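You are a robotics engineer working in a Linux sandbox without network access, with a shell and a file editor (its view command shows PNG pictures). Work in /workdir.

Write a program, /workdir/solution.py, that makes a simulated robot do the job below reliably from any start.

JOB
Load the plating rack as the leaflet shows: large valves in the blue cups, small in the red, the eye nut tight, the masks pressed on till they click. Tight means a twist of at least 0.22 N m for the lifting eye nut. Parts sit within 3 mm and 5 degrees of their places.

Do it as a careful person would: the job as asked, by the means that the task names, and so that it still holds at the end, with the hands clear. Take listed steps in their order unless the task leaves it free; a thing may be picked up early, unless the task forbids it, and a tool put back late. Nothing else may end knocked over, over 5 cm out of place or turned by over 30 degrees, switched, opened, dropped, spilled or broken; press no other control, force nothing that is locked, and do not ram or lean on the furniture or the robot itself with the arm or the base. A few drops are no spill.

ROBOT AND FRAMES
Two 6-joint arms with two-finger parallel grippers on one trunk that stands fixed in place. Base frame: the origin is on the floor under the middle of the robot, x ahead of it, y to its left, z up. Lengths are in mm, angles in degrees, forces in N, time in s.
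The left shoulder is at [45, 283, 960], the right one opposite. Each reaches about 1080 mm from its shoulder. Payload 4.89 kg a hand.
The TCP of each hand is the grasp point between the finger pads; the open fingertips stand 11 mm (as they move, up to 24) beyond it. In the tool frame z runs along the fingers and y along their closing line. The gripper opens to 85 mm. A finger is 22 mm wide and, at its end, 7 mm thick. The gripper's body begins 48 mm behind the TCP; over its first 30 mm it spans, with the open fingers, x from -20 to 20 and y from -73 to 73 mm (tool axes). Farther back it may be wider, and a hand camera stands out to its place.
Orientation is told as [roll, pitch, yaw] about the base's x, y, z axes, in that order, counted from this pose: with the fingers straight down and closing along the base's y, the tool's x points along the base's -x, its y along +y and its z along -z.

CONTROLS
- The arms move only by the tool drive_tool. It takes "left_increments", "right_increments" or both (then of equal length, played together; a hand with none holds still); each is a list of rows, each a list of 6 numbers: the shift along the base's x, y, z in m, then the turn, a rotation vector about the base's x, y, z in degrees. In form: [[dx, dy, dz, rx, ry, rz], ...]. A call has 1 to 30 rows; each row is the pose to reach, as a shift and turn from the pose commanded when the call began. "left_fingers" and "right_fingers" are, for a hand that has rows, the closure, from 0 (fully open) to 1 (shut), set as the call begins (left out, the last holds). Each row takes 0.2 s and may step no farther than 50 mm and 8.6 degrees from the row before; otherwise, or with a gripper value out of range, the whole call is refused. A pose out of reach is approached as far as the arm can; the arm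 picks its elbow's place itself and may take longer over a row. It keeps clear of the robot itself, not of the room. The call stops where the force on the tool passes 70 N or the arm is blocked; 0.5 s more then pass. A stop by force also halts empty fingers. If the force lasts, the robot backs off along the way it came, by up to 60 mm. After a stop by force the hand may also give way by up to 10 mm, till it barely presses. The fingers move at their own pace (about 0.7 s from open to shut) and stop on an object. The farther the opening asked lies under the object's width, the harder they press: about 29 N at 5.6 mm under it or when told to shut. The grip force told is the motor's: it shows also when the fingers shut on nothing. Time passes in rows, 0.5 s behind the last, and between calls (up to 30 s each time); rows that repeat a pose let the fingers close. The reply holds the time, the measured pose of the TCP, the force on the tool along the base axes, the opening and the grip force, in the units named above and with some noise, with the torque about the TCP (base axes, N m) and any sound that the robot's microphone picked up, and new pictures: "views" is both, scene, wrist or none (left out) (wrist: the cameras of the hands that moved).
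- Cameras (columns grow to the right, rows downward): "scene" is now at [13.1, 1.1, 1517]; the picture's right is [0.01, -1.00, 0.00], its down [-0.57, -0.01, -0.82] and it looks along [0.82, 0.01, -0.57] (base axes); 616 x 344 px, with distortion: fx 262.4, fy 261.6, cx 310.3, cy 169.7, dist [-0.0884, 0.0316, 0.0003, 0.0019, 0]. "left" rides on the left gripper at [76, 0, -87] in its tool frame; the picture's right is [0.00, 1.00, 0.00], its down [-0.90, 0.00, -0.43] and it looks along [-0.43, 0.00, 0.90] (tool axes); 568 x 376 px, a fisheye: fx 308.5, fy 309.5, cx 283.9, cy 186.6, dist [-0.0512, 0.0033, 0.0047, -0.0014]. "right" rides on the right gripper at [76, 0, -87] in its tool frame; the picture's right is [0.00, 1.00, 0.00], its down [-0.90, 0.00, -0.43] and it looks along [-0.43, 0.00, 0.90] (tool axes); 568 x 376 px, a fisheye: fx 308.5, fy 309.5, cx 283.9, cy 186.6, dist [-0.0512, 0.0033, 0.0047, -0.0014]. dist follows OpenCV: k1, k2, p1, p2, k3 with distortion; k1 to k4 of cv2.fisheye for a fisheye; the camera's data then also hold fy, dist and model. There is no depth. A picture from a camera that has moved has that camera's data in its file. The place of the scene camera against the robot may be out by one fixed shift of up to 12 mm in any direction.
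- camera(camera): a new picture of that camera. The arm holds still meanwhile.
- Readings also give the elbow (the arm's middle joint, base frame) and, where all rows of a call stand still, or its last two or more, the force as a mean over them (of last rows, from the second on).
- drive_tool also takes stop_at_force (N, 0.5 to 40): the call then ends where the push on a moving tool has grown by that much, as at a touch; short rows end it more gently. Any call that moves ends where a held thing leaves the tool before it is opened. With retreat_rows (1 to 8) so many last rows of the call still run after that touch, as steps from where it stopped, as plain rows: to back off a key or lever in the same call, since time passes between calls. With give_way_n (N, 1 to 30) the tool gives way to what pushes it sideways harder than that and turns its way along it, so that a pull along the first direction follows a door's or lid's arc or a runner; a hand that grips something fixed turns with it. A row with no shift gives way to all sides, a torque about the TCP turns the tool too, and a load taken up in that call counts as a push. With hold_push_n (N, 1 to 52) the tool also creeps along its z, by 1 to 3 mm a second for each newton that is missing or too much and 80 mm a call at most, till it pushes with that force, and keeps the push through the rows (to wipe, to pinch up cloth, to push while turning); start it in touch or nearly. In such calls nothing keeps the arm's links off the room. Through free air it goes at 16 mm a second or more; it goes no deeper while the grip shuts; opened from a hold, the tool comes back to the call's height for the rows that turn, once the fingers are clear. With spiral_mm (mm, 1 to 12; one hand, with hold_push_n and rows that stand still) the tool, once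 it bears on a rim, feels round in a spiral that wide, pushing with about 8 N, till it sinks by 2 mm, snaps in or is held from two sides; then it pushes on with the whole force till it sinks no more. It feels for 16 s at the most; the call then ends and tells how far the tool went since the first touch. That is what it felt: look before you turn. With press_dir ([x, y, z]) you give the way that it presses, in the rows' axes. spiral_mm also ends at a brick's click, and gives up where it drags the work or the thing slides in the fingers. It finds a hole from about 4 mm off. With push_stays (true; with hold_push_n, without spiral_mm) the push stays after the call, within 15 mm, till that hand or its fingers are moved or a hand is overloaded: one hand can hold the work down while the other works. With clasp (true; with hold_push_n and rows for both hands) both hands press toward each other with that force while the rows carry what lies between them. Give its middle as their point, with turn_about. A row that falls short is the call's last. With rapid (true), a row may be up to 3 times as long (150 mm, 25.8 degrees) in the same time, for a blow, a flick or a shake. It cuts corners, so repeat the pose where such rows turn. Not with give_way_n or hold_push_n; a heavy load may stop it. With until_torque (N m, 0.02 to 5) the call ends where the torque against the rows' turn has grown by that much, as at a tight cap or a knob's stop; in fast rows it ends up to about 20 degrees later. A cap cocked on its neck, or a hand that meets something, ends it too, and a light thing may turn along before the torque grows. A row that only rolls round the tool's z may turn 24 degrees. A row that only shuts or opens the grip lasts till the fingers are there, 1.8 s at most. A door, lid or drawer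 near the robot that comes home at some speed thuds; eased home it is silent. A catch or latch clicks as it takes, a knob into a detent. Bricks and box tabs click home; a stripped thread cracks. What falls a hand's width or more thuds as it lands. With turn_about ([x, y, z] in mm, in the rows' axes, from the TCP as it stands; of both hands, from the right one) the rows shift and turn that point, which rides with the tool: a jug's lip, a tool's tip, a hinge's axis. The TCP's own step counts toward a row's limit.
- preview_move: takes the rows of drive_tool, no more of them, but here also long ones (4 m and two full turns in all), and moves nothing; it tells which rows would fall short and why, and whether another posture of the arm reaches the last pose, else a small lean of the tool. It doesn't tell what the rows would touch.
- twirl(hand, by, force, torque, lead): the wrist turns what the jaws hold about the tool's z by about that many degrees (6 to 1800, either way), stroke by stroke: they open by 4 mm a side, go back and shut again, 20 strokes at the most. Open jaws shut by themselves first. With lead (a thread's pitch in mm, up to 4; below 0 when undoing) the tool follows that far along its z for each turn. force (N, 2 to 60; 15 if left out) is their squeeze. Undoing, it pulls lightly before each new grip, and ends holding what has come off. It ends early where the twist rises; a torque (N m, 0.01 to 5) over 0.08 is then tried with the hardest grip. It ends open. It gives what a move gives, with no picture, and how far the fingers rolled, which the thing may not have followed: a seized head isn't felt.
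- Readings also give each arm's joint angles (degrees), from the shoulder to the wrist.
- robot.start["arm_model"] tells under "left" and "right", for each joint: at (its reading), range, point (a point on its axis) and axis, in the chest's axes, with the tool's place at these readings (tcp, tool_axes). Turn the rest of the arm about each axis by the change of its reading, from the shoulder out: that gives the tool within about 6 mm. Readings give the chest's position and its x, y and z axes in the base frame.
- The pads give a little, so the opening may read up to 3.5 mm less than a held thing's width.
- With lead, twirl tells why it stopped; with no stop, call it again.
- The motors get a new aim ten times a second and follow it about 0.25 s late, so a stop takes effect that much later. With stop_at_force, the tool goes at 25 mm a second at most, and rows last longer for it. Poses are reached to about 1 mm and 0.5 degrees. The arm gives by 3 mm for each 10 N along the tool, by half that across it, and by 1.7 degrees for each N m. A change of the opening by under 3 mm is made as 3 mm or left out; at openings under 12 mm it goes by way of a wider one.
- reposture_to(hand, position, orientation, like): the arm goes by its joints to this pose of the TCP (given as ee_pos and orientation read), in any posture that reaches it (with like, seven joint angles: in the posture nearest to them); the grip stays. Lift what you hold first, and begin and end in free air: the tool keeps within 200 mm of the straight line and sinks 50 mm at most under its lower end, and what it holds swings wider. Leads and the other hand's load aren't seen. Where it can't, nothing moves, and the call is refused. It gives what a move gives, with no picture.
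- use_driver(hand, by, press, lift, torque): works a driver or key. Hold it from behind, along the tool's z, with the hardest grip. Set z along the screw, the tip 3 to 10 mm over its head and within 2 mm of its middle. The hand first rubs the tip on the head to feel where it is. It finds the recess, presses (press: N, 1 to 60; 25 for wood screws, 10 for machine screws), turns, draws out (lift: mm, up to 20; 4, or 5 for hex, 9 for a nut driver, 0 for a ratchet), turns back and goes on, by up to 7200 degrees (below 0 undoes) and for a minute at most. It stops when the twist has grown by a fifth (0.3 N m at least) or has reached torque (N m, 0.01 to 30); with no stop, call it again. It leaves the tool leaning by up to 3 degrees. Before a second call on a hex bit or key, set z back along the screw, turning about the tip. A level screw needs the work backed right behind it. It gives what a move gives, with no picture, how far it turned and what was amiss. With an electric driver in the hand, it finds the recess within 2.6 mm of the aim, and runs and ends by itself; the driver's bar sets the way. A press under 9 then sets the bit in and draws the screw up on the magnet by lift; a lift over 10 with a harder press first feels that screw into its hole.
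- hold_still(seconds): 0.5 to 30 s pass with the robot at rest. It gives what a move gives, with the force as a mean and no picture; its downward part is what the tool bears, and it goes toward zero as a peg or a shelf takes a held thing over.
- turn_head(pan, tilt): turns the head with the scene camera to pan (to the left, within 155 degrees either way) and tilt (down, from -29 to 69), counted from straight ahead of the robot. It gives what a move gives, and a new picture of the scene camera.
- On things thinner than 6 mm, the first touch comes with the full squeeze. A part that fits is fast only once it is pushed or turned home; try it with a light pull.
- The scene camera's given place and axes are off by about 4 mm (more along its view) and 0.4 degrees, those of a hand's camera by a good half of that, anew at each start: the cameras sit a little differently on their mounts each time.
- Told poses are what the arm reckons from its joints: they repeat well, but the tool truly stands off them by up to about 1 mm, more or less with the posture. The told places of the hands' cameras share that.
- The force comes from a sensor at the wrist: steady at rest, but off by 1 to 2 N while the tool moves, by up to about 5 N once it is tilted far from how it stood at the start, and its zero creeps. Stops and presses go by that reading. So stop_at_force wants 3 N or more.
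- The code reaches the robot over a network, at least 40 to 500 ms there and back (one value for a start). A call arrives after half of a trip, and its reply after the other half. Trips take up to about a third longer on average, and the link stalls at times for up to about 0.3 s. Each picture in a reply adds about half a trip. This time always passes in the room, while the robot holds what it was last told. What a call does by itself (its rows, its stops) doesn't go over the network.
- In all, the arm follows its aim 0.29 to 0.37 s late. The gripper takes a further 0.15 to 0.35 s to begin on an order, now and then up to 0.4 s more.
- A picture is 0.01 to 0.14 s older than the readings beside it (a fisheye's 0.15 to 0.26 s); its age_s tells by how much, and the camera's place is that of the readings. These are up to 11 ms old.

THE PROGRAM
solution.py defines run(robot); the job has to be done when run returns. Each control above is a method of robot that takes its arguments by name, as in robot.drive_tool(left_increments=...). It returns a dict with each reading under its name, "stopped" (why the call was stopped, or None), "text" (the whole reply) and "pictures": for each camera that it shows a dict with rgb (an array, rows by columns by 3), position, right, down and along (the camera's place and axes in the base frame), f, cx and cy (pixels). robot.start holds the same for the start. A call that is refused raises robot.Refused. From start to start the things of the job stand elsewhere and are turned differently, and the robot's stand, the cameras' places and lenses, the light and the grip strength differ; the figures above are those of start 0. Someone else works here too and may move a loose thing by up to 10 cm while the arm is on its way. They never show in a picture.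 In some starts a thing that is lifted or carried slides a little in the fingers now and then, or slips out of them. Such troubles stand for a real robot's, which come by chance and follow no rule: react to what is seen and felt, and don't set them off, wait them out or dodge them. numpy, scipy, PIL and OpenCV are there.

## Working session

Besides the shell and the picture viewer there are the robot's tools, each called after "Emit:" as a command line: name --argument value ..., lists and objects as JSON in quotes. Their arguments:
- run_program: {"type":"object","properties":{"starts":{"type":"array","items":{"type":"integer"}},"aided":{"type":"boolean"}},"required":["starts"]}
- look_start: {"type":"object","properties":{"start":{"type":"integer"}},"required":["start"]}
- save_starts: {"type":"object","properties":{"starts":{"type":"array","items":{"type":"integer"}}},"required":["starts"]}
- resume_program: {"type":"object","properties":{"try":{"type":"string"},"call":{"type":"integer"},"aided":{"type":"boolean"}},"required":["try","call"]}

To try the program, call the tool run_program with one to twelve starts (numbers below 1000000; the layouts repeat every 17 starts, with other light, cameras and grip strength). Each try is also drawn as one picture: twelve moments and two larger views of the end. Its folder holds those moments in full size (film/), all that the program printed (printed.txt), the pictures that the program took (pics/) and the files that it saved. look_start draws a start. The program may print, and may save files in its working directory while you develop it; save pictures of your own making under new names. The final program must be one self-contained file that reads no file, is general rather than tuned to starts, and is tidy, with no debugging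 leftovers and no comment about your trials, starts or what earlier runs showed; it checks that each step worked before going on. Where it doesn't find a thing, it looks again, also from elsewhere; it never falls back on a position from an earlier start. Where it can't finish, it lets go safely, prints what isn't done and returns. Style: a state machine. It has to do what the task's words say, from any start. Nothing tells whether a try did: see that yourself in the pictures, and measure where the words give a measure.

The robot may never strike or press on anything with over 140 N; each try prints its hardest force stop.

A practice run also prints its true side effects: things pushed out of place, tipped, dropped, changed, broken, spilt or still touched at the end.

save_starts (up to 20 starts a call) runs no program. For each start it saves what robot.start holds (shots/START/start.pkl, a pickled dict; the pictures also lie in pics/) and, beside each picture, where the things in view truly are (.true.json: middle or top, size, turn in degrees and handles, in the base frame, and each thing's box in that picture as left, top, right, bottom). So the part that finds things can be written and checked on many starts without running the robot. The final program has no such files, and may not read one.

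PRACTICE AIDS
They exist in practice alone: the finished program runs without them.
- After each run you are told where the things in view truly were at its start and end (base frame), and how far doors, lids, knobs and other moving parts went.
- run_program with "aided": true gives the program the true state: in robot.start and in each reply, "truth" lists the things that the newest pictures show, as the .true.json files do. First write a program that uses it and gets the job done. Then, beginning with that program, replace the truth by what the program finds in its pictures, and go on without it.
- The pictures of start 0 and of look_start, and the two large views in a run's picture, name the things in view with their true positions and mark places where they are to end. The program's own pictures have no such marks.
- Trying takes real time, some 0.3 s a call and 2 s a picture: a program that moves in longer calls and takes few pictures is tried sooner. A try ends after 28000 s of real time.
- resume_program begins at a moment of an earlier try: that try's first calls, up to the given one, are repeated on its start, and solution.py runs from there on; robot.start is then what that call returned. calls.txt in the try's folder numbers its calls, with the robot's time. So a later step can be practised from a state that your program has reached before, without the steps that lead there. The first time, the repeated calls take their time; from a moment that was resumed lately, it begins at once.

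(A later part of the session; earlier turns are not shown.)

```bash
cd /workdir && cat src/30_fallen.py src/40_arm.py
```

```text
# ---------------------------------------------------------------- parts that have fallen over

def fallen_valve_outline(radius):
    profile = ((radius, 0), (radius, 1.5), (radius - 3, 4.3), (7.5, 9), (4.5, 15), (STEM_RADIUS, 23),
               (STEM_RADIUS, VALVE_LENGTH))
    return lambda eye: lathe(eye, profile, None)


def fallen_sleeve_outline(eye):
    return lathe(eye, ((11, 0), (11, SLEEVE_LENGTH)), None)


def fallen_nut_outline(eye):
    ring, body = nut_ring(eye), lathe(eye, ((11.5, 0), (11.5, 13.6)), YELLOW)
    return Edges.join([ring.only(~behind(eye, ring.points, ORIGIN, 12, 15)), body])


def fallen_mask_outline(eye):
    return lathe(eye, ((6.45, 0), (6.45, 18), (5.6, 21), (3.8, MASK_LENGTH)), YELLOW)


def yellowness(image):
    return channel(image, YELLOW)


def paleness(image):
    blue = image[..., 2] / (image[..., 0] + 1)
    return np.clip(400 * (blue - np.median(blue)), 0, 50) * (image[..., 0] > 0.7 * np.median(image[..., 0]))


def glint(image):
    return np.minimum(cv2.morphologyEx(image.min(-1), cv2.MORPH_TOPHAT, np.ones((5, 5), np.uint8)), 90)


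@dataclass(frozen=True)
class Fallen:
    """How a kind of part looks, and is pinched, when it lies on its side."""
    outline: Callable
    feature: Callable       # makes it stand out in a map,
    bar: tuple              # as a bar of this width from one height on the part to another
    rests: tuple            # how high the two ends of its axis may lie; first on the bare bench
    least: float
    holds: tuple            # each a height on the part and its width there, or its length if taken by the ends
    bite: float             # how far under the axis the fingertips reach


def fallen_valve(radius):
    return Fallen(fallen_valve_outline(radius), glint, (3, 20, VALVE_LENGTH),
                  ((radius, STEM_RADIUS), (38, 5), (radius + 2, 34)), 0.3, ((45, 7), (33, 7), (60, 7)), 6)


FALLEN = {
    LARGE_VALVE: fallen_valve(LARGE_VALVE.radius),
    SMALL_VALVE: fallen_valve(SMALL_VALVE.radius),
    SLEEVE: Fallen(fallen_sleeve_outline, paleness, (22, 0, SLEEVE_LENGTH), ((11, 11), (19, 19)), 0.55,
                   ((35, 22), (22, 22), (47, 22), (SLEEVE_LENGTH / 2, SLEEVE_LENGTH)), 8),
    NUT: Fallen(fallen_nut_outline, yellowness, (26, 0, NUT.height), ((13.5, 2.5), (21.5, 10.5)), 0.36,
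                ((31, 35), (6, 23)), 4.5),
    MASK: Fallen(fallen_mask_outline, yellowness, (13, 0, MASK_LENGTH), ((6.5, 6.5), (15, 15)), 0.6,
                 ((16, 13), (7, 13), (MASK_LENGTH / 2, MASK_LENGTH)), 4.5),
}


def lying_pose(underside, axis):
    """The pose of a part whose axis runs this way; the ring of a nut lies flat."""
    return Pose(underside, turn(bearing(axis) * UP) @ turn([0, math.degrees(math.acos(unit(axis)[2])), 0]))


def find_bars(fallen, view, bench):
    """Where a picture shows bars like a fallen part's, as level poses whose x runs along them."""
    width, first, last = fallen.bar
    half = (last - first) / 2

    def pattern(yaw):
        along, across = (np.abs(stencil(1.4 * half + 8) @ heading(yaw + side)[:2]) for side in (0, 90))
        line = np.clip((width / 2 - across) / CELL + 0.5, 0, 1)
        inside, beyond = line * (along < half), line * (np.abs(along - 1.2 * half - 3) < 0.2 * half + 2)
        beside = (np.abs(across - width / 2 - 5) < 3) & (along < half)
        return inside / inside.sum() - 0.5 * beyond / beyond.sum() - 0.5 * beside / beside.sum()

    level = bench + np.mean(fallen.rests[0])
    image, seen = flatten(view, level)
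    yaws, feature = np.arange(0, 180, min(15, 120 / half)), fallen.feature(image)
    scores = np.array([cv2.filter2D(feature, -1, pattern(yaw)) for yaw in yaws])
    return [cell_pose(cell, level, yaws[scores[(slice(None), *cell)].argmax()])
            for cell in peaks(scores.max(0) * seen, 8, 6, 7 + 2 * int(half / 7))]


def ways_to_lie(kind, view, bar, bench):
    """The poses in which a part would show as this bar."""
    _, first, last = FALLEN[kind].bar
    half = (last - first) / 2
    for way in (1, -1):
        for shift in (-18, -6, 6, 18) if kind in VALVES else (0,):
            pixels = view.project(bar.place(np.outer([shift - half, shift + half], [way, 0, 0])))
            for rest in FALLEN[kind].rests:
                start, end = (view.on_plane(pixel, bench + np.interp(height, (0, kind.height), rest))
                              for pixel, height in zip(pixels, (first, last)))
                yield lying_pose((start + end) / 2 - (first + half) * unit(end - start), end - start)


def shine(view, pose):
    """How much brighter than the picture as a whole the streak along a valve's stem is."""
    stem = pose.place(np.linspace(20, 100, 20)[:, None] * UP)
    pixels = view.project(stem[:, None] + np.linspace(-2.5, 2.5, 7)[:, None] * pose.R[:, 1])
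    return np.median(view.sample(pixels).min(-1).max(1)) / np.median(view.rgb[::8, ::8])


def fit_fallen(kind, views, guess, bench, reaches):
    """A part lying near a guess. It scores less where it is partly unseen, rests on nothing or, as a valve, is dull."""
    sloping = 15 if kind in VALVES else 0.7
    pose, score = fit(views, FALLEN[kind].outline, guess, [9, 9, 5, sloping, sloping, 20], reaches, kind.height / 2)
    pose = lying_pose(pose.p, pose.R[:, 2])
    axis = pose.place(np.linspace(0, kind.height, 9)[:, None] * UP)
    score *= np.mean([view.shows(view.project(axis)) & ~view.behind_fingers(axis) for view in views])
    floor = min(axis[[0, -1], 2] - FALLEN[kind].rests[0]) - bench
    score *= np.interp(floor, (-9, -3, 9, 30), (0, 1, 1, 0.5))
    if kind in VALVES:
        score *= np.interp(np.mean([shine(view, pose) for view in views]), (0.5, 1.1), (0.3, 1))
    return Part(kind, pose, score)


def polish(part, views, bench):
    """Fits a fallen part anew from poses all round its own, as long as that makes it clearer."""
    for _ in range(4):
        side, axis = part.pose.R[:, 1], part.pose.R[:, 2]
        shifts = [5 * axis, 12 * axis, 3 * side, 3 * UP]
        turns = [8 * UP, 180 * UP] + [5 * side] * (part.kind in VALVES)
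        steps = [np.r_[shift, ORIGIN] for shift in shifts] + [np.r_[ORIGIN, by] for by in turns]
        best = clearest(fit_fallen(kind, views, part.pose.moved(way * step, kind.height / 2), bench, (4, 2))
                        for kind in part.kind.alike for step in steps for way in (1, -1))[0]
        if best.score < part.score + 0.005:
            break
        part = best
    return part


def find_fallen(kind, views, bench, near=None):
    """The fallen parts that the views agree on, the clearest first; with near, only those about that part."""
    found = [fit_fallen(kind, views, near.pose, bench, (6, 4, 2))] if near else []
    for view in views:
        for bar in find_bars(FALLEN[kind], view, bench):
            if near is None or flat_distance(bar.p, near.middle) < 60:
                rough = clearest(fit_fallen(kind, views, pose, bench, (6,)) for pose in ways_to_lie(kind, view, bar, bench))
                found += [fit_fallen(kind, views, part.pose, bench, (6, 4, 2)) for part in rough[:3]]
    found = [polish(part, views, bench) for part in distinct(clearest(found))[:6]]
    return distinct(clearest(part for part in found if part.score > FALLEN[kind].least))


@dataclass(frozen=True, eq=False)
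class Pinch:
    """A way to take a fallen part between level jaws."""
    hold: tuple
    tool: Pose


def pinches(part):
    fallen = FALLEN[part.kind]
    for height, width in fallen.holds:
        across = 90 if width == part.kind.height else 0
        for yaw in (wrap(bearing(part.pose.R[:, 2]) + across + flip) for flip in (0, 180)):
            for tilt in range(-55, 56, 5):
                R = attitude(yaw, tilt)
                lowest_corner = 11 * abs(R[2, 0]) - fingertip(width) * R[2, 2]
                point = part.pose.place(height * UP) - 0.2 * tilt * heading(yaw) + (lowest_corner - fallen.bite) * UP
                yield Pinch((height, width), Pose(point, R))

# ---------------------------------------------------------------- the arms

GIVE = 0.5                  # how far the commanded pose runs ahead of the tool for each newton of a push
ROW_TIME, MOST_ROWS = 0.2, 30
FAST, BRISK, SLOW, CREEP = 220.0, 110.0, 25.0, 10.0
MOST_YAW = 135.0


class Trouble(Exception):
    """A step went otherwise than planned."""


def tool_yaw(R):
    return wrap(bearing(R[:, 1]) - 90)


def between(start, end, share):
    """A tool pose on the way between two; its yaw never passes behind, where the wrist's range ends."""
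    yaws = tool_yaw(start.R), tool_yaw(end.R)
    first, last = turn(-yaws[0] * UP) @ start.R, turn(-yaws[1] * UP) @ end.R
    leaning = turn(share * rotvec(last @ first.T)) @ first
    return Pose(start.p + share * (end.p - start.p), turn((yaws[0] + share * (yaws[1] - yaws[0])) * UP) @ leaning)


def hand_balls(gap):
    """Balls that cover the wrist, the gripper and its camera: x, y, z in the tool's frame, and radius."""
    balls = [(0, 0, -242, 62), (0, 0, -190, 50), (0, 0, -135, 45), (0, 0, -80, 38), (76, 0, -97, 28)]
    for side in (1, -1):
        balls += [(x, side * (gap / 2 + 4), z, 4) for x in (-8, 0, 8) for z in (20, 13, 6)]
        balls += [(0, side * (gap / 2 + 9), -6, 14), (0, side * (gap / 2 + 18), -28, 21), (0, side * 48, -62, 26)]
    return np.array(balls, float)


def clearances(tool, balls, columns):
    """How far balls that ride on the tool keep from each of these upright cylinders."""
    middles, columns = tool.place(balls[:, :3]), np.array(columns, float).reshape(-1, 1, 4)
    aside = np.linalg.norm(middles[:, :2] - columns[..., :2], axis=-1) - columns[..., 3]
    above = middles[:, 2] - columns[..., 2]
    return (np.hypot(np.maximum(aside, 0), np.maximum(above, 0)) - balls[:, 3]).min(1)


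def clearance(tool, balls, columns):
    return clearances(tool, balls, columns).min(initial=1e3)


def floor_at(z):
    return (0, 0, z, 1e4)


def can_stand(held, gap):
    """Whether a part that sits like this in the fingers can be stood on the bench."""
    tool = held.inverse()
    return tool.lean > 180 - 58 and clearance(tool, hand_balls(gap), [floor_at(0)]) > 2.5


class Arm:
    def __init__(self, robot, side):
        self.robot, self.side = robot, side
        self.outward = 1 if side == "left" else -1
        self.reading = robot.start
        self.aim = self.pose
        self.mount = np.zeros(6)
        self.bench = ROUGH_BENCH
        self.kind = self.held = None    # the part in the fingers and its pose in the tool's frame
        self.width = 0.0                # of that part, where it is held
        self.clicked = False
        model = robot.start["arm_model"][side]
        point, axis = np.array(model["point"], float), np.array(model["axis"], float)
        point[6] += axis[6] * ((point[5] - point[6]) @ axis[6])
        across = axis[1] * np.sign(axis[1, 1])
        links = [np.linalg.norm(np.cross(point[b] - point[a], across)) for a, b in ((1, 3), (3, 4), (4, 6))]
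        self.shoulder = point[0] + robot.start["chest position"]
        self.offset = (point[6] - point[0]) @ across
        self.span, self.wrist_link = links[0] + links[1], links[2]
        self.hand_length = np.linalg.norm(model["tcp"] - point[6])

    def read(self, name):
        return self.reading[f"{self.side}_{name}"]

    @property
    def pose(self):
        turned = Rotation.from_euler("xyz", self.read("orientation"), degrees=True).as_matrix()
        return Pose(self.read("ee_pos"), turned @ FINGERS_DOWN)

    @property
    def gap(self):
        return self.read("finger_gap")

    @property
    def force(self):
        return np.array(self.read("force"))

    @property
    def twist(self):
        return self.read("ft_torque")[2]

    def reaches(self, tool, share=0.985):
        """Whether the arm gets there with its elbow still bent."""
        wrist = tool.p - self.hand_length * tool.R[:, 2] - self.shoulder
        across = heading(bearing(wrist) + 90 - math.degrees(math.asin(self.offset / math.hypot(*wrist[:2]))))
        forearm_end = wrist - self.wrist_link * unit(np.cross(tool.R[:, 2], across))
        return np.linalg.norm(np.cross(forearm_end, across)) < share * self.span

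    def drawn_in(self, tool):
        """The pose, drawn towards the shoulder as far as the arm needs to reach it."""
        back = unit(at_height(self.shoulder - tool.p, 0))
        nearer = (Pose(tool.p + by * back, tool.R) for by in range(0, 300, 4))
        return next((pose for pose in nearer if self.reaches(pose, 0.996)), tool)

    def look(self):
        return View(self.robot.camera(camera=self.side)["pictures"][self.side], self.mount, self.pose, self.gap)

    def drive(self, poses, gap=None, **options):
        """One call of drive_tool through these poses; tells why it stopped, if it did."""
        rows = [[*((pose.p - self.aim.p) / 1000).tolist(), *rotvec(pose.R @ self.aim.R.T).tolist()] for pose in poses]
        options[f"{self.side}_increments"] = rows
        if gap is not None:
            options[f"{self.side}_fingers"] = float(np.clip(1 - gap / FULL_GAP, 0, 1))
        self.reading = self.robot.drive_tool(**options)
        self.clicked |= any(sound in str(self.reading.get("heard")) for sound in ("snap", "click"))
        stopped, end = self.reading["stopped"], poses[-1]
        if self.kind and ("left the tool" in str(stopped) or self.gap < self.width - 4):
            self.aim, self.kind = self.pose, None
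            raise Trouble("the part has slipped out of the fingers")
        if stopped and ("limit" in stopped or not {"stop_at_force", "until_torque", "spiral_mm"} & set(options)):
            self.aim = self.pose
            raise Trouble(stopped)
        stray = np.linalg.norm(self.pose.p - end.p)
        if "hold_push_n" in options:
            self.aim = Pose(at_height(self.pose.p if "spiral_mm" in options else end.p,
                                      self.pose.p[2] - GIVE * self.force[2]), end.R)
            if stopped and "until_torque" in options:
                self.aim.R = attitude(tool_yaw(self.pose.R))
        elif stopped:
            way = unit(end.p - self.aim.p)
            self.aim = Pose(self.aim.p + way * (way @ (self.pose.p - self.aim.p)), end.R)
        elif stray > 12:
            self.aim = self.pose
            raise Trouble("the arm fell short of its aim")
        elif len(poses) > 1 and np.linalg.norm(self.force) < 3.5:
            self.aim = between(end, self.pose, 1.0 if stray > 1.2 else 0.5)
        else:
            self.aim = end
        return stopped

    def move(self, *goals, speed=FAST, gap=None, **options):
        """Straight from goal to goal, resting a row at each; tells why it stopped early, if it did."""
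        poses, start = [], self.aim
        for goal in goals:
            turning = sum(np.linalg.norm(rotvec(between(start, goal, k / 4 + 0.25).R @ between(start, goal, k / 4).R.T))
                          for k in range(4))
            count = max(1, math.ceil(np.linalg.norm(goal.p - start.p) / (speed * ROW_TIME)), math.ceil(turning / 8.2))
            poses += [between(start, goal, (k + 1) / count) for k in range(count)] + [goal]
            start = goal
        calls = math.ceil(len(poses) / MOST_ROWS)
        for call in range(calls):
            stopped = self.drive(poses[len(poses) * call // calls:len(poses) * (call + 1) // calls], gap, **options)
            if stopped:
                return stopped
        return None

    def feel_down(self, goal, force=4.0, speed=CREEP, **options):
        """Lowers the tool till it touches; tells how far above the goal it then stands."""
        self.move(goal, speed=speed, stop_at_force=force, **options)
        return self.pose.p[2] - goal.p[2]

    def set_gap(self, gap):
        self.drive([self.aim], gap)

    def take(self, kind, pose, width):
        """Shuts the fingers on a part that is this wide between them."""
        self.set_gap(0)
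        if not -2.3 < self.gap - width < 3:
            raise Trouble(f"the fingers missed the {kind.name}")
        self.kind, self.held, self.width, self.clicked = kind, self.pose.inverse() @ pose, width, False

    def release(self, gap):
        self.kind = None
        self.set_gap(gap)

    def push_down(self, force, rows=3, **options):
        self.drive([self.aim] * rows, hold_push_n=force, press_dir=[0, 0, -1], **options)

    def roll(self, by, step=22.0, **options):
        """Turns the hand about its own axis, clockwise from above; tells why it stopped early, if it did."""
        count = min(MOST_ROWS - 1, math.ceil(abs(by) / step))
        poses = [Pose(self.aim.p, self.aim.R @ turn(by * (k + 1) / count * UP)) for k in range(count)]
        return self.drive(poses + poses[-1:], **options)
```

```bash
cd /workdir && sed -n 1,340p src/50_job.py
```

```text
# ---------------------------------------------------------------- the job

WORK_PLACE = np.array([690.0, 0.0])     # near enough for both hands to work there with upright fingers
SIDE_PLACES = np.array([(x, y) for x in (675.0, 625.0) for y in (280.0, 350.0, 210.0, 420.0, 490.0)])
PARK = np.array([560.0, 400.0, 1040.0])
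STATIONS = ([(830, 320, 15), (830, 210, 15)], [(640, 150, 0), (640, 270, 0)], [(800, 470, 15), (860, 120, 15)])
TRAVEL_HEIGHT = 200.0                   # of an empty hand's TCP over the bench
OPENING = 16.0                          # how much wider than a part the fingers come and go
NARROW_OPENING = 10.0                   # the same for a fallen part, which may lie close by something
LOW_THINGS = 32.0                       # the height of the tray's wall, and of all that lies about
EYE_OPENING = 48.0                      # lets the fingers turn round the eye nut's ring
MOST_TILT = 20
NUDGES = [(0, 0), (1.2, 0), (-1.2, 0), (0, 1.1), (0, -1.1), (2.4, 0), (-2.4, 0)]
TIGHT_TORQUE = 0.33                     # the twist asked for, with a margin for the thread's friction
MOST_SETBACKS = 14                      # at any one step


@dataclass(frozen=True)
class Seat:
    """Where a part belongs on the rack."""
    kind: Kind
    height: float
    entry: float            # how far above its seat the part first meets the rack
    cup: int = None

    @property
    def pose(self):
        return Pose(at_height(ORIGIN if self.cup is None else cup_centre(self.cup), self.height))


SLEEVE_SEAT = Seat(SLEEVE, FOOT_TOP, POST_TOP - FOOT_TOP)
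VALVE_SEATS = [Seat(kind, FOOT_TOP, CUP_DEPTH, cup)
               for first, kind in enumerate((LARGE_VALVE, SMALL_VALVE)) for cup in range(first, 8, 2)]
HUB_SEAT = Seat(SPIDER, SPIDER_SEAT, POST_TOP - SPIDER_SEAT)
EYE_SEAT = Seat(NUT, NUT_SEAT, POST_TOP - NUT_SEAT)
MASK_SEATS = [Seat(MASK, STEM_TOP - 16, 16, cup) for cup in range(8)]
SEATS = [SLEEVE_SEAT, *VALVE_SEATS, HUB_SEAT, EYE_SEAT, *MASK_SEATS]


class State(Enum):
    FETCH_FOOT = auto()
    CALIBRATE = auto()
    PICK = auto()
    STAND_UP = auto()
    PLACE = auto()
    TIGHTEN = auto()
    PRESS = auto()
    CHECK = auto()
    RECOVER = auto()
    FINISH = auto()
    DONE = auto()


class Job:
    def __init__(self, robot):
        self.robot = robot
        self.arms = [Arm(robot, "right"), Arm(robot, "left")]
        self.arm = self.arms[0]         # the one at work
        self.state = State.FETCH_FOOT
        self.setbacks = 0
        self.calibrated = False
        self.at_rack = False            # whether the present part has been brought to its seat
        self.foot = None
        self.eye = None                 # the nut's pose on the foot, once its thread has caught
        self.seated = []
        self.loose = []                 # the parts that were seen standing about
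        self.fallen = []                # and those that seem to lie, to be dealt with first
        self.blocked = []               # the pinches that have not reached a fallen part

    def run(self):
        steps = {State.FETCH_FOOT: self.fetch_foot, State.CALIBRATE: self.calibrate_hands, State.PICK: self.pick,
                 State.STAND_UP: self.stand_up, State.PLACE: self.place, State.TIGHTEN: self.tighten,
                 State.PRESS: self.press, State.CHECK: self.check, State.RECOVER: self.recover,
                 State.FINISH: self.finish}
        while self.state is not State.DONE:
            snapshot(self)  #dbg
            try:
                self.state = steps[self.state]()
            except (Trouble, self.robot.Refused) as trouble:
                print(f"{self.state.name}: {trouble}")
                dbg('TROUBLE', self.state.name, trouble)  #dbg
                self.state = State.RECOVER
            if self.state in (State.RECOVER, State.STAND_UP):
                self.setbacks += 1
                if self.setbacks > MOST_SETBACKS:
                    self.state = State.FINISH if self.setbacks <= MOST_SETBACKS + 2 else State.DONE
        missing = [seat.kind.name for seat in SEATS if seat not in self.seated]
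        print(f"Not done: {', '.join(missing)}." if missing else "The rack is loaded.")

    @property
    def seat(self):
        """The first open seat in the leaflet's order."""
        return next((seat for seat in SEATS if seat not in self.seated), None)

    # ---- getting about

    def arm_for(self, point):
        return min(self.arms, key=lambda arm: flat_distance(arm.shoulder, point))

    def park(self, arm):
        parked = Pose(PARK * [1, arm.outward, 1], attitude(0))
        if np.linalg.norm(arm.aim.p - parked.p) > 10:
            self.cross(arm, parked, TRAVEL_HEIGHT, FULL_GAP)

    def cross(self, arm, goal, height, gap=None):
        """Up, over and down to the goal, passing at least height over the bench."""
        level = arm.bench + height
        if arm.aim.p[2] < level - 1:
            arm.move(arm.drawn_in(Pose(at_height(arm.aim.p, level), arm.aim.R)), speed=BRISK)
        over = arm.drawn_in(Pose(at_height(goal.p, max(level, goal.p[2])), goal.R))
        arm.move(over, speed=BRISK if arm.kind else FAST, gap=gap)
        if goal.p[2] < level:
            arm.move(arm.drawn_in(goal), speed=BRISK)

    def travel(self, arm, goal, gap=FULL_GAP):
        for other in self.arms:
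            if other is not arm:
                self.park(other)
        self.cross(arm, goal, TRAVEL_HEIGHT, gap)

    # ---- finding things

    def station_views(self, arm, station):
        views = []
        for x, y, tilt in station:
            self.travel(arm, Pose([x, arm.outward * y, arm.bench + 235], attitude(0, tilt)))
            views.append(arm.look())
        return views

    def find_foot(self, arm, near):
        for station in ([(near[0] - 70, arm.outward * near[1] + 60, 5)], *STATIONS):
            found = find([FOOT], self.station_views(arm, station), arm.bench)
            if found:
                return found[0]
        raise Trouble("the rack's foot is not to be seen")

    def survey(self, arm, station):
        """Adds what one hand sees from a station to the loose parts."""
        views = self.station_views(arm, station)
        keep('survey', views)  #dbg
        seen = [part for part in find(PARTS, views, arm.bench)
                if part.pose.p[1] * arm.outward > -20 and flat_distance(part.pose.p, self.foot.p) > FOOT_RADIUS]
        for part in seen: dbg('  found', part.kind.name, part.pose, part.score, tru(part.kind.name.split()[-1], part.pose.p))  #dbg
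        self.loose = distinct(seen + self.loose)

    def survey_fallen(self, arm, station, kind):
        """What one hand takes for fallen parts, with a third look from nearer the robot."""
        x, y, tilt = np.mean(station, 0)
        views = self.station_views(arm, [*station, (x - 80, y, tilt)])
        keep('fallen survey', views)  #dbg
        found = find_fallen(kind, views, arm.bench)[:3]
        for part in found: dbg('  fallen', part.kind.name, part.middle, part.pose.lean, part.score, tru(kind.name.split()[-1], part.middle))  #dbg
        return found

    def seek(self, kind):
        """A loose part of this kind, or else a fallen one, with a hand standing over it."""
        places = [(arm, station) for station in STATIONS for arm in self.arms[::-1 if kind in VALVES else 1]]
        surveys, searches = list(places), list(places) if kind in FALLEN else []
        for _ in range(60):
            guess = next(iter(self.fallen + [part for part in self.loose if part.kind is kind]), None)
            if guess:
                (self.fallen if guess.has_fallen else self.loose).remove(guess)
                self.arm = self.arm_for(guess.middle)
                part = (self.look_at_fallen if guess.has_fallen else self.close_look)(self.arm, guess)
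                if part:
                    return part
            elif surveys:
                self.survey(*surveys.pop(0))
            elif searches:
                self.fallen = self.survey_fallen(*searches.pop(0), kind)
        raise Trouble(f"no {kind.name} is to be seen")

    @property
    def rack_columns(self):
        if not self.calibrated:
            return []
        x, y, z = self.foot.p
        return [(x, y, z + FOOT_TOP, FOOT_RADIUS), (x, y, z + POST_TOP, 5),
                *(Part(seat.kind, self.foot @ seat.pose).column for seat in self.seated)]

    def obstacles(self, but):
        """The rack and all parts but the one with this pose, as upright cylinders."""
        return self.rack_columns + [part.column for part in self.loose + self.fallen[:1]
                                    if flat_distance(part.pose.p, but.p) > 8]

    def grasp_attitude(self, arm, kind, pose):
        """The most upright hand that reaches a part and keeps clear of its neighbours, or None."""
        radial = bearing(pose.p - arm.shoulder)
        yaws = [radial + by for by in range(-90, 91, 15)]
        if kind in (NUT, NUT_BY_RIM):
            yaws = [pose.yaw + by + (90 if kind is NUT else 0) for by in (0, 180)]
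        grip, balls, obstacles = pose.p + kind.grip_height * UP, hand_balls(kind.grip_width + OPENING), self.obstacles(pose)
        options = []
        for yaw in (wrap(yaw) for yaw in yaws if abs(wrap(yaw)) < MOST_YAW):
            for tilt in range(0, 1 if kind is NUT else 56, 5):
                R = attitude(yaw, tilt)
                for share, cost in ((0.985, 0), (0.996, 25)):
                    if all(arm.reaches(Pose(grip + up * UP, R), share) for up in (0, 40 if tilt > MOST_TILT else 140)):
                        room = clearance(Pose(grip, R), balls, obstacles)
                        options.append((cost + tilt + 0.03 * abs(yaw - radial) + 6 * max(0, 6 - room), yaw, tilt))
        dbg('attitude', np.array(min(options, default=0)))  #dbg
        return attitude(*min(options)[1:]) if options else None

    def lifted_clear(self, tool, pose):
        """The tool pose raised till the open hand clears what stands about."""
        balls, obstacles = hand_balls(FULL_GAP), self.obstacles(pose)
        return next(tool.raised(up) for up in range(0, 300, 10) if clearance(tool.raised(up), balls, obstacles) > 10)

    def close_look(self, arm, guess):
        """Two looks from near by; gives the part with the hand standing over it, or None."""
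        kind, pose = guess.kind, guess.pose
        for _ in range(3):
            R = self.grasp_attitude(arm, NUT_BY_RIM if kind is NUT else kind, pose)
            if R is None:
                return None
            hover = Pose(pose.p + (kind.height + 10) * UP - 38 * R[:, 2], R)
            back = unit(at_height(arm.shoulder - pose.p, 0))
            aside = Pose(hover.p + 60 * R[:, 1] * np.sign(R[1, 1] * arm.outward) + 20 * UP + 15 * back, R)
            self.travel(arm, self.lifted_clear(aside, pose))
            views = [arm.look()]
            arm.move(arm.drawn_in(self.lifted_clear(hover, pose)), speed=BRISK)
            views.append(arm.look())
            part = clearest(fit_standing(alike, views, pose, arm.bench) for alike in kind.alike)[0]
            dbg('close', part.kind.name, part.pose, part.score, tru(kind.name.split()[-1], part.pose.p))  #dbg
            keep('close ' + kind.name, views, part=part.pose)  #dbg
            if part.kind is kind and part.is_seen and flat_distance(part.pose.p, pose.p) < 15:
                return part
            near = [part for part in find(kind.alike, views, arm.bench)
                    if not self.calibrated or flat_distance(part.pose.p, self.foot.p) > FOOT_RADIUS]
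            poses = [part.pose for part in near if part.kind is kind]
            if not poses:
                return None
            pose = min(poses, key=lambda other: flat_distance(other.p, pose.p))
        return None

    def look_at_fallen(self, arm, guess):
        """Looks from above and from either side of a fallen part; gives it, or None."""
        radial = bearing(guess.middle - arm.shoulder)
        hovers = [Pose(guess.middle - R @ [25, 0, 90], R) for R in (attitude(radial, tilt) for tilt in range(0, 41, 5))]
        hover = next((pose for pose in hovers if arm.reaches(pose.raised(30), 0.96)), hovers[-1])
        views = []
        for offset in (40 * guess.pose.R[:, 1], -40 * guess.pose.R[:, 1], 35 * heading(bearing(guess.pose.R[:, 2]))):
            self.travel(arm, self.lifted_clear(Pose(hover.p + offset, hover.R), guess.pose))
            views.append(arm.look())
        found = find_fallen(guess.kind, views, arm.bench, guess)
        keep('fallen close', views, at=Pose(guess.middle), guess=guess.pose)  #dbg
        for part in found: dbg('  close fallen', part.kind.name, part.middle, bearing(part.pose.R[:, 2]), part.pose.lean, part.score, tru(guess.kind.name.split()[-1], part.middle))  #dbg
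        return found[0] if found else None

    def sight_foot(self, arm, view):
        filled = [seat.cup for seat in self.seated]
        foot = Pose(at_height(self.foot.p, arm.bench), turn(self.foot.yaw * UP))
        foot, score = fit([view], lambda eye: foot_outline(eye, filled), foot, [9, 9, 0.5, 0, 0, 20])
        dbg('foot', foot, score)  #dbg
        if score < 0.35:
            raise Trouble("the rack is not where it was")
        self.foot = foot

    def sight_held(self, arm, view):
        kind = arm.kind
        lean = kind.grip_height / 150
        spread = [0.6, 0.6, 0.2, lean, lean, 4 if kind.period else 0]
        seen, score = fit([view], kind.outline, view.tool @ arm.held, spread, (4, 3, 2, 2), kind.grip_height)
        dbg('held', kind.name, seen, 'shift', seen.p - (view.tool @ arm.held).p, score, tru(kind.name.split()[-1], seen.p))  #dbg
        keep('held ' + kind.name, [view], part=seen, foot=self.foot)  #dbg
        arm.held = view.tool.inverse() @ seen

    def shows_seated(self, arm, seat):
        """Whether a look from where the hand stands shows the part in its seat."""
        view = arm.look()
        self.sight_foot(arm, view)
        wanted = self.foot @ seat.pose
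        outline = stem_outline if seat in VALVE_SEATS else seat.kind.outline
        seen, score = fit([view], outline, wanted, [1, 1, 0, 0, 0, 3 if seat.kind.period else 0])
        dbg('seated', seat.kind.name, seen, 'off', seen.p - wanted.p, score, tru(seat.kind.name.split()[-1], seen.p))  #dbg
        keep('seated ' + seat.kind.name, [view], part=seen, foot=self.foot)  #dbg
        return score > 0.45 and flat_distance(seen.p, wanted.p) < 2.5

    def is_seated(self, arm, seat):
        """Looks at a seat from two sides; a part with a free top is also felt for."""
        top = self.foot.place(seat.pose.p + seat.kind.height * UP)
        for yaw in (0, 60):
            self.travel(arm, Pose(top + 50 * UP, attitude(arm.outward * yaw)))
            if self.shows_seated(arm, seat):
                return True
        return seat.cup is not None and abs(self.touch(arm, top)) < 2.5

    # ---- handling

    def touch(self, arm, top):
        """Feels with the shut fingertips how far above this point a top lies."""
        goal = Pose(top + FINGERTIP * UP, attitude(tool_yaw(arm.aim.R)))
        arm.move(goal.raised(22), gap=0, speed=BRISK)
        over = arm.feel_down(goal.raised(-6), 5, CREEP) - 6
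        dbg('touch', over, arm.force)  #dbg
        arm.move(goal.raised(max(over, 0) + 22), speed=BRISK)
        return over

    def grasp(self, arm, kind, pose):
        """Takes a standing part that the hand has just looked at."""
        R = self.grasp_attitude(arm, kind, pose)
        if R is None:
            raise Trouble(f"the {kind.name} is out of reach")
        over = Pose(pose.p + (kind.height + 30) * UP, R)
        arm.move(Pose(at_height(over.p, max(over.p[2], arm.aim.p[2])), R), over, speed=BRISK,
                 gap=kind.grip_width + OPENING * (2 if kind is FOOT else 1))
        if arm.feel_down(Pose(pose.p + kind.grip_height * UP, R), 7, SLOW) > 2:
            raise Trouble(f"the fingers met something over the {kind.name}")
        arm.take(kind, pose, kind.grip_width)
        arm.held.p[1] = 0
        arm.move(arm.aim.raised(16), speed=SLOW)

    def choose_pinch(self, arm, part):
        """The best way to take a fallen part, and the standing parts that are in that way."""
        radial, options = bearing(part.middle - arm.shoulder), []
        for pinch in pinches(part):
            tool, balls = pinch.tool, hand_balls(pinch.hold[1] + NARROW_OPENING)
            yaw = tool_yaw(tool.R)
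            if max(abs(yaw), abs(yaw - radial)) > MOST_YAW or not all(arm.reaches(tool.raised(up), 0.993) for up in (0, 30)):
                continue
            rack = clearances(tool, balls, self.rack_columns)
            if rack[1:].min() < 1:
                continue
            room = clearances(tool, balls, [other.column for other in self.loose])
            cost = (0.3 * (180 - tool.lean) + 3 * FALLEN[part.kind].holds.index(pinch.hold)
                    + 35 * (not can_stand(tool.inverse() @ part.pose, pinch.hold[1]))
                    + 8 * np.clip(5 - np.r_[rack, room], 0, 5).sum()
                    + 3 * max(0, LOW_THINGS - clearance(tool, balls[:5], [floor_at(arm.bench)]))
                    + sum(45 * (pinch.hold == tried.hold) + 15 * (tool.R[:, 2] @ tried.tool.R[:, 2] > 0.93)
                          for tried in self.blocked))
            options.append((cost, pinch, [other for other, apart in zip(self.loose, room) if apart < 2]))
        if not options:
            raise Trouble(f"the fallen {part.kind.name} is out of reach")
        dbg('pinch', *[(round(c), p.hold, round(tool_yaw(p.tool.R)), round(180 - p.tool.lean), len(b)) for c, p, b in sorted(options, key=lambda o: o[0])[:3]])  #dbg
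        return min(options, key=lambda option: option[0])[1:]

    def pick_up_fallen(self, arm, part, pinch):
        """Feels its way down to a fallen part and lifts it; tells whether the fingers got there."""
        tool, width = pinch.tool, pinch.hold[1]
        self.travel(arm, Pose(at_height(tool.p, arm.bench + TRAVEL_HEIGHT), tool.R), width + NARROW_OPENING)
```

```bash
cd /workdir && sed -n 341,700p src/50_job.py
```

```text
        if not arm.move(arm.drawn_in(tool.raised(50)), tool.raised(16), speed=SLOW, stop_at_force=7):
            arm.feel_down(tool, 5)
        dbg('pinch over', arm.pose.p - tool.p, arm.force)  #dbg
        if arm.pose.p[2] - tool.p[2] > 2.5:
            arm.move(arm.aim.raised(25), speed=SLOW)
            return False
        arm.take(part.kind, part.pose, width)
        arm.move(arm.aim.raised(30), speed=SLOW)
        return True

    def let_go(self, arm):
        top = (arm.aim @ arm.held).place(arm.kind.height * UP)
        arm.release(arm.width + OPENING)
        arm.move(arm.aim.raised(max(top[2] - arm.aim.p[2], -10) + 32), speed=60)

    def set_down(self, arm, goal):
        """Lowers the held part till it rests, with the tool about at the goal, and lets go."""
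        force = 12 if arm.kind is FOOT else 5
        if not arm.move(goal.raised(10), speed=SLOW, stop_at_force=force):
            arm.feel_down(goal.raised(-6), force, 12)
        dbg('set down over', arm.pose.p - goal.p, arm.force)  #dbg
        self.let_go(arm)

    def set_foot_down(self, arm):
        foot = arm.aim @ arm.held
        self.set_down(arm, arm.aim.raised(arm.bench - foot.p[2]))
        return Pose(at_height(foot.p, arm.bench), turn(foot.yaw * UP))

    def side_place(self, arm, obstacles):
        """A free place for the held part: standing if it can, or else lying handy for being stood up."""
        rest, balls, options = Pose(ORIGIN), hand_balls(arm.width + OPENING), []
        if not can_stand(arm.held, arm.width):
            low, high = FALLEN[arm.kind].rests[0]
            rest = lying_pose(low * UP, np.array([arm.kind.height, 0, high - low]))
        for rank, spot in enumerate(SIDE_PLACES * [1, arm.outward]):
            for yaw in range(-120, 121, 15):
                by = wrap(yaw - tool_yaw(rest.R @ arm.held.R.T))
                pose = Pose(at_height(spot, arm.bench), turn(by * UP)) @ rest
                x, y, _, radius = Part(arm.kind, pose).column
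                room = min(clearance(pose @ arm.held.inverse(), balls, obstacles) + 50,
                           *(flat_distance((x, y), other) - other[3] - radius for other in obstacles))
                options.append((rank + 0.1 * abs(by if rest.lean else yaw) - min(room, 80), pose))
        return min(options, key=lambda option: option[0])[1]

    def set_aside(self, arm, kind):
        """Puts the held part, which is of this kind, on a free spot of the bench and notes it there."""
        obstacles = self.obstacles(arm.aim @ arm.held)
        part = Part(kind, self.side_place(arm, obstacles))
        goal = part.pose @ arm.held.inverse()
        tallest = max((other.column[2] for other in self.loose if other.pose.p[1] * arm.outward > 0), default=0)
        obstacles.append(floor_at(max(tallest, arm.bench + LOW_THINGS)))
        balls = np.vstack([hand_balls(arm.width), [(*arm.held.place(up * UP), 12) for up in (0, kind.height)]])
        way = [between(arm.aim, goal, share) for share in np.linspace(0, 1, 12)]
        height = next(height for height in range(60, 400, 10) if all(
            clearance(Pose(at_height(tool.p, arm.bench + height), tool.R), balls, obstacles) > 5 for tool in way))
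        dbg('aside', part.pose, goal, height)  #dbg
        arm.move(arm.drawn_in(arm.aim.raised(20)), speed=40)
        self.cross(arm, Pose(at_height(goal.p, min(arm.bench + height, goal.p[2] + 45)), goal.R), height)
        self.set_down(arm, goal)
        (self.fallen if part.has_fallen else self.loose).insert(0, part)

    def free_hand(self, arm):
        """Puts down what the hand holds and takes the hand away."""
        if arm.kind is FOOT:
            self.set_foot_down(arm)
        elif arm.kind and (arm.clicked or arm.kind is NUT and self.eye):
            self.let_go(arm)
        elif arm.kind:
            self.set_aside(arm, NUT if arm.kind is NUT_BY_RIM else arm.kind)
        elif arm.gap < 60 and arm.aim.p[2] < arm.bench + TRAVEL_HEIGHT - 1:
            arm.set_gap(arm.gap + 10)
        self.park(arm)

    # ---- fitting parts to the rack

    @property
    def clear_of_rack(self):
        """How high over the bench a part passes the rack."""
        return (NUT_SEAT + NUT.height if self.eye else POST_TOP) + 14

    def tool_at(self, arm, seat):
        """The tool pose that has the held part in its seat."""
        yaw = -20 * arm.outward
        if seat.kind is NUT:
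            yaw = 110
        elif seat.kind is MASK:
            yaw = wrap(self.foot.yaw + 45 * seat.cup - 15, 180) + 15
        upright = Pose(ORIGIN, turn((yaw - tool_yaw(arm.held.R.T)) * UP))
        goal = self.foot @ seat.pose
        if seat.kind is SPIDER:
            upright = SPIDER.turned_like(Pose(ORIGIN, goal.R), upright)
        return Pose(goal.p, upright.R) @ arm.held.inverse()

    def bring(self, arm, seat):
        """Carries the held part to just over its seat; gives the tool pose that seats it."""
        over = self.clear_of_rack - seat.height
        above = self.tool_at(arm, seat).raised(over)
        self.cross(arm, above, above.p[2] - arm.bench)
        for heights in ((over, seat.entry + 8), ()):
            view = arm.look()
            self.sight_foot(arm, view)
            self.sight_held(arm, view)
            goal = self.tool_at(arm, seat)
            if heights:
                arm.move(*map(goal.raised, heights), speed=70)
        return goal

    def approach(self, arm, seat, goal):
        arm.move(goal.raised(seat.entry + 3), speed=SLOW)
        arm.aim = arm.pose

    def slide_onto_post(self, arm, seat, goal):
        self.approach(arm, seat, goal)
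        for _ in range(4):
            short = arm.feel_down(goal.raised(-2), 5, 16) - 2
            dbg('short', short, 'off', arm.pose.p - goal.p, arm.force, arm.read('ft_torque'))  #dbg
            if short < 12:
                return
            arm.push_down(8, spiral_mm=2)
            goal = Pose(at_height(arm.pose.p, goal.p[2]), goal.R)
        raise Trouble(f"the {seat.kind.name} does not go onto the post")

    def feel_into_seat(self, arm, seat, goal):
        for nudge in NUDGES:
            nudged = Pose(at_height(goal.place([*nudge, 0]), goal.p[2]), goal.R)
            self.approach(arm, seat, nudged)
            arm.feel_down(nudged.raised(0 if seat.kind is MASK else -2), 12 if seat.kind is MASK else 5)
            dbg('short', arm.pose.p[2] - goal.p[2], 'off', arm.pose.p - goal.p, arm.force, arm.read('ft_torque'))  #dbg
            if arm.pose.p[2] - goal.p[2] < seat.entry / 2:
                return
            arm.move(arm.aim.raised(4), speed=SLOW)
        raise Trouble(f"the {seat.kind.name} does not go into its seat")

    def start_thread(self, arm, goal):
        self.approach(arm, EYE_SEAT, goal)
        arm.feel_down(goal.raised(EYE_SEAT.entry - 9), 4, 6)
        dbg('nut over seat', arm.pose.p - goal.p, arm.force)  #dbg
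        arm.roll(200, 12, hold_push_n=4, until_torque=0.15)
        dbg('nut over seat', arm.pose.p - goal.p, arm.force, arm.read('ft_torque'))  #dbg
        eye = self.foot.inverse() @ arm.pose @ arm.held
        if not arm.move(arm.pose.raised(5), speed=5, stop_at_force=8):
            raise Trouble("the eye nut's thread has not caught")
        self.eye = Pose(at_height(ORIGIN, eye.p[2]), turn(eye.yaw * UP))

    def grip_eye(self, arm):
        """Takes the ring of the nut on the post anew, with the hand turned back for another stroke."""
        eye = self.foot @ self.eye
        grip = Pose(eye.p + NUT.grip_height * UP, attitude(wrap(eye.yaw + 90 - 40, 180) + 40))
        if arm.kind:
            arm.release(EYE_OPENING)
            arm.move(Pose(grip.p, attitude(tool_yaw(arm.aim.R))))
            back = tool_yaw(grip.R) - tool_yaw(arm.aim.R)
            if abs(back) > 0.5:
                arm.roll(-back)
        else:
            self.travel(arm, grip.raised(45), EYE_OPENING)
            arm.feel_down(grip, 7, SLOW)
        arm.take(NUT, eye, NUT.grip_width)

    def turn_eye(self, arm, by, step, **options):
        try:
            return arm.roll(by, step, **options)
        finally:
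            eye = self.foot.inverse() @ arm.pose @ arm.held
            self.eye = Pose(at_height(ORIGIN, eye.p[2]), turn(eye.yaw * UP))
            dbg('nut over seat', eye.p - EYE_SEAT.pose.p, arm.force, arm.read('ft_torque'))  #dbg

    # ---- the states

    def fetch_foot(self):
        arm = self.arms[0]
        self.park(self.arms[1])
        seen = self.close_look(arm, self.find_foot(arm, (850, -30)))
        if not seen:
            raise Trouble("the foot is not where it was")
        foot = seen.pose
        if flat_distance(foot.p, WORK_PLACE) > 25:
            self.grasp(arm, FOOT, foot)
            goal = Pose(at_height(WORK_PLACE, arm.aim.p[2] + 16), arm.aim.R)
            arm.move(arm.aim.raised(16), goal, speed=75)
            foot = self.set_foot_down(arm)
        self.foot = foot
        return State.CALIBRATE

    def calibrate_hands(self):
        """Each hand looks at the foot from four sides and touches its post."""
        for arm in self.arms[::-1]:
            views = []
            for x, y, z, yaw in ((-25, 0, 160, 95), (-25, 0, 160, -15), (-25, 0, 160, -125), (20, 35, 160, -50)):
                goal = Pose(at_height(self.foot.p, arm.bench) + [x, arm.outward * y, z], attitude(arm.outward * yaw))
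                if views:
                    arm.move(goal)
                else:
                    self.travel(arm, goal)
                views.append(arm.look())
            keep('calib', views)  #dbg
            rough = calibrate(views, arm.bench, 0)
            if rough is None:
                raise Trouble("the looks at the foot do not agree")
            over = self.touch(arm, rough[1].p + POST_TOP * UP)
            if abs(over) > 5:
                raise Trouble("the fingers missed the post")
            arm.bench = rough[1].p[2] + over
            arm.mount, self.foot = calibrate(views, arm.bench, 0) or rough
        self.calibrated, self.setbacks = True, 0
        return State.PICK

    def pick(self):
        """Takes the next part with a fairly upright hand; a far one is first set down nearer."""
        kind, self.at_rack = self.seat.kind, False
        for _ in range(3):
            part, arm = self.seek(kind), self.arm
            if part.has_fallen:
                self.fallen = [part]
                return State.STAND_UP
            by_rim = kind is NUT and self.grasp_attitude(arm, kind, part.pose) is None
            self.grasp(arm, NUT_BY_RIM if by_rim else kind, part.pose)
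            if not by_rim and 180 - arm.aim.lean < MOST_TILT + 2:
                return State.PLACE
            self.set_aside(arm, kind)
        raise Trouble(f"the {kind.name} stays too far off")

    def stand_up(self):
        """One move towards standing a fallen part up: clearing the way to it, laying it handier, or raising it."""
        arm, part = self.arm, self.fallen[0]
        pinch, in_the_way = self.choose_pinch(arm, part)
        if in_the_way:
            self.loose.remove(in_the_way[0])
            other = self.close_look(arm, in_the_way[0])
            if other:
                self.grasp(arm, other.kind, other.pose)
                self.set_aside(arm, other.kind)
            return State.PICK
        self.blocked.append(pinch)
        if self.pick_up_fallen(arm, part, pinch):
            self.fallen, self.blocked = [], []
            self.set_aside(arm, part.kind)
        return State.PICK

    def place(self):
        arm, seat, self.at_rack = self.arm, self.seat, True
        goal = self.bring(arm, seat)
        if seat.kind is NUT:
            self.start_thread(arm, goal)
            return State.TIGHTEN
        if seat.cup is None:
            self.slide_onto_post(arm, seat, goal)
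        else:
            self.feel_into_seat(arm, seat, goal)
        self.let_go(arm)
        return State.PRESS if seat.kind is MASK else State.CHECK

    def tighten(self):
        """Runs the nut down in half turns, then twists it tight and feels that it sits on the hub."""
        arm = self.arm
        for _ in range(20):
            self.grip_eye(arm)
            idle = arm.twist
            if self.turn_eye(arm, tool_yaw(arm.aim.R) + 90, 6, hold_push_n=3, until_torque=0.12):
                break
        else:
            raise Trouble("the eye nut keeps turning")
        for _ in range(15):
            self.turn_eye(arm, 2, 1)
            if arm.twist - idle > TIGHT_TORQUE:
                break
        else:
            raise Trouble("the eye nut has not come tight")
        self.let_go(arm)
        if abs(self.touch(arm, self.foot.place((NUT_SEAT + NUT.height) * UP))) > 2.5:
            raise Trouble("the eye nut does not sit on the hub")
        return self.step_done()

    def press(self):
        """Presses a mask with the shut fingertips till it clicks."""
        arm = self.arm
        if not arm.clicked:
            top = self.foot.place(self.seat.pose.p + MASK.height * UP)
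            home = Pose(top + FINGERTIP * UP, attitude(tool_yaw(arm.aim.R)))
            arm.set_gap(0)
            arm.move(Pose(at_height(home.p, arm.aim.p[2]), home.R))
            arm.feel_down(home.raised(-2), 5, 15)
            dbg('mask top', arm.pose.p - home.p, arm.force)  #dbg
            for force in (22, 36, 52):
                arm.push_down(force, 6)
                dbg('mask top', arm.pose.p - home.p, arm.force, arm.clicked)  #dbg
                if arm.clicked:
                    break
            over = arm.pose.p[2] - home.p[2]
            arm.move(home.raised(15), speed=60)
            if not arm.clicked and not -3 < over < 0.5:
                raise Trouble("the mask has not clicked home")
        return State.CHECK

    def check(self):
        arm, seat = self.arm, self.seat
        arm.move(arm.aim.raised(15), gap=FULL_GAP)
        if not (self.shows_seated(arm, seat) or self.is_seated(arm, seat)):
            raise Trouble(f"the {seat.kind.name} is not in its seat")
        return self.step_done()

    def step_done(self):
        self.seated.append(self.seat)
        self.setbacks = 0
        return State.PICK if self.seat else State.FINISH

    def review_valves(self, arm):
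        """Sees which valves still stand in their cups, and whether one lies across the foot."""
        self.seated = [seat for seat in self.seated if seat not in VALVE_SEATS or self.is_seated(arm, seat)]
        x, y = self.foot.p[0], self.foot.p[1] * arm.outward
        found = self.survey_fallen(arm, [(x + 20, y + 55, 0), (x + 20, y - 55, 0)], SMALL_VALVE)
        self.fallen += [part for part in found if flat_distance(part.middle, self.foot.p) < FOOT_RADIUS + 40]

    def recover(self):
        """Frees the hands, looks about anew and sees how far the step has got."""
        for arm in self.arms:
            self.free_hand(arm)
        if not self.calibrated:
            return State.FETCH_FOOT
        arm, seat = self.arm, self.seat
        if not seat:
            return State.FINISH
        self.foot = FOOT.turned_like(self.find_foot(arm, self.foot.p).pose, self.foot)
        if seat.kind is NUT and self.eye:
            return State.TIGHTEN
        if self.at_rack and seat.kind is not NUT and self.is_seated(arm, seat):
            return State.PRESS if seat.kind is MASK else self.step_done()
        if seat in VALVE_SEATS or seat is HUB_SEAT:
            self.review_valves(arm)
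        for station in STATIONS[:2]:
            self.survey(arm, station)
        return State.PICK

    def finish(self):
        for arm in self.arms:
            self.free_hand(arm)
        return State.DONE


def run(robot):
    Job(robot).run()
```

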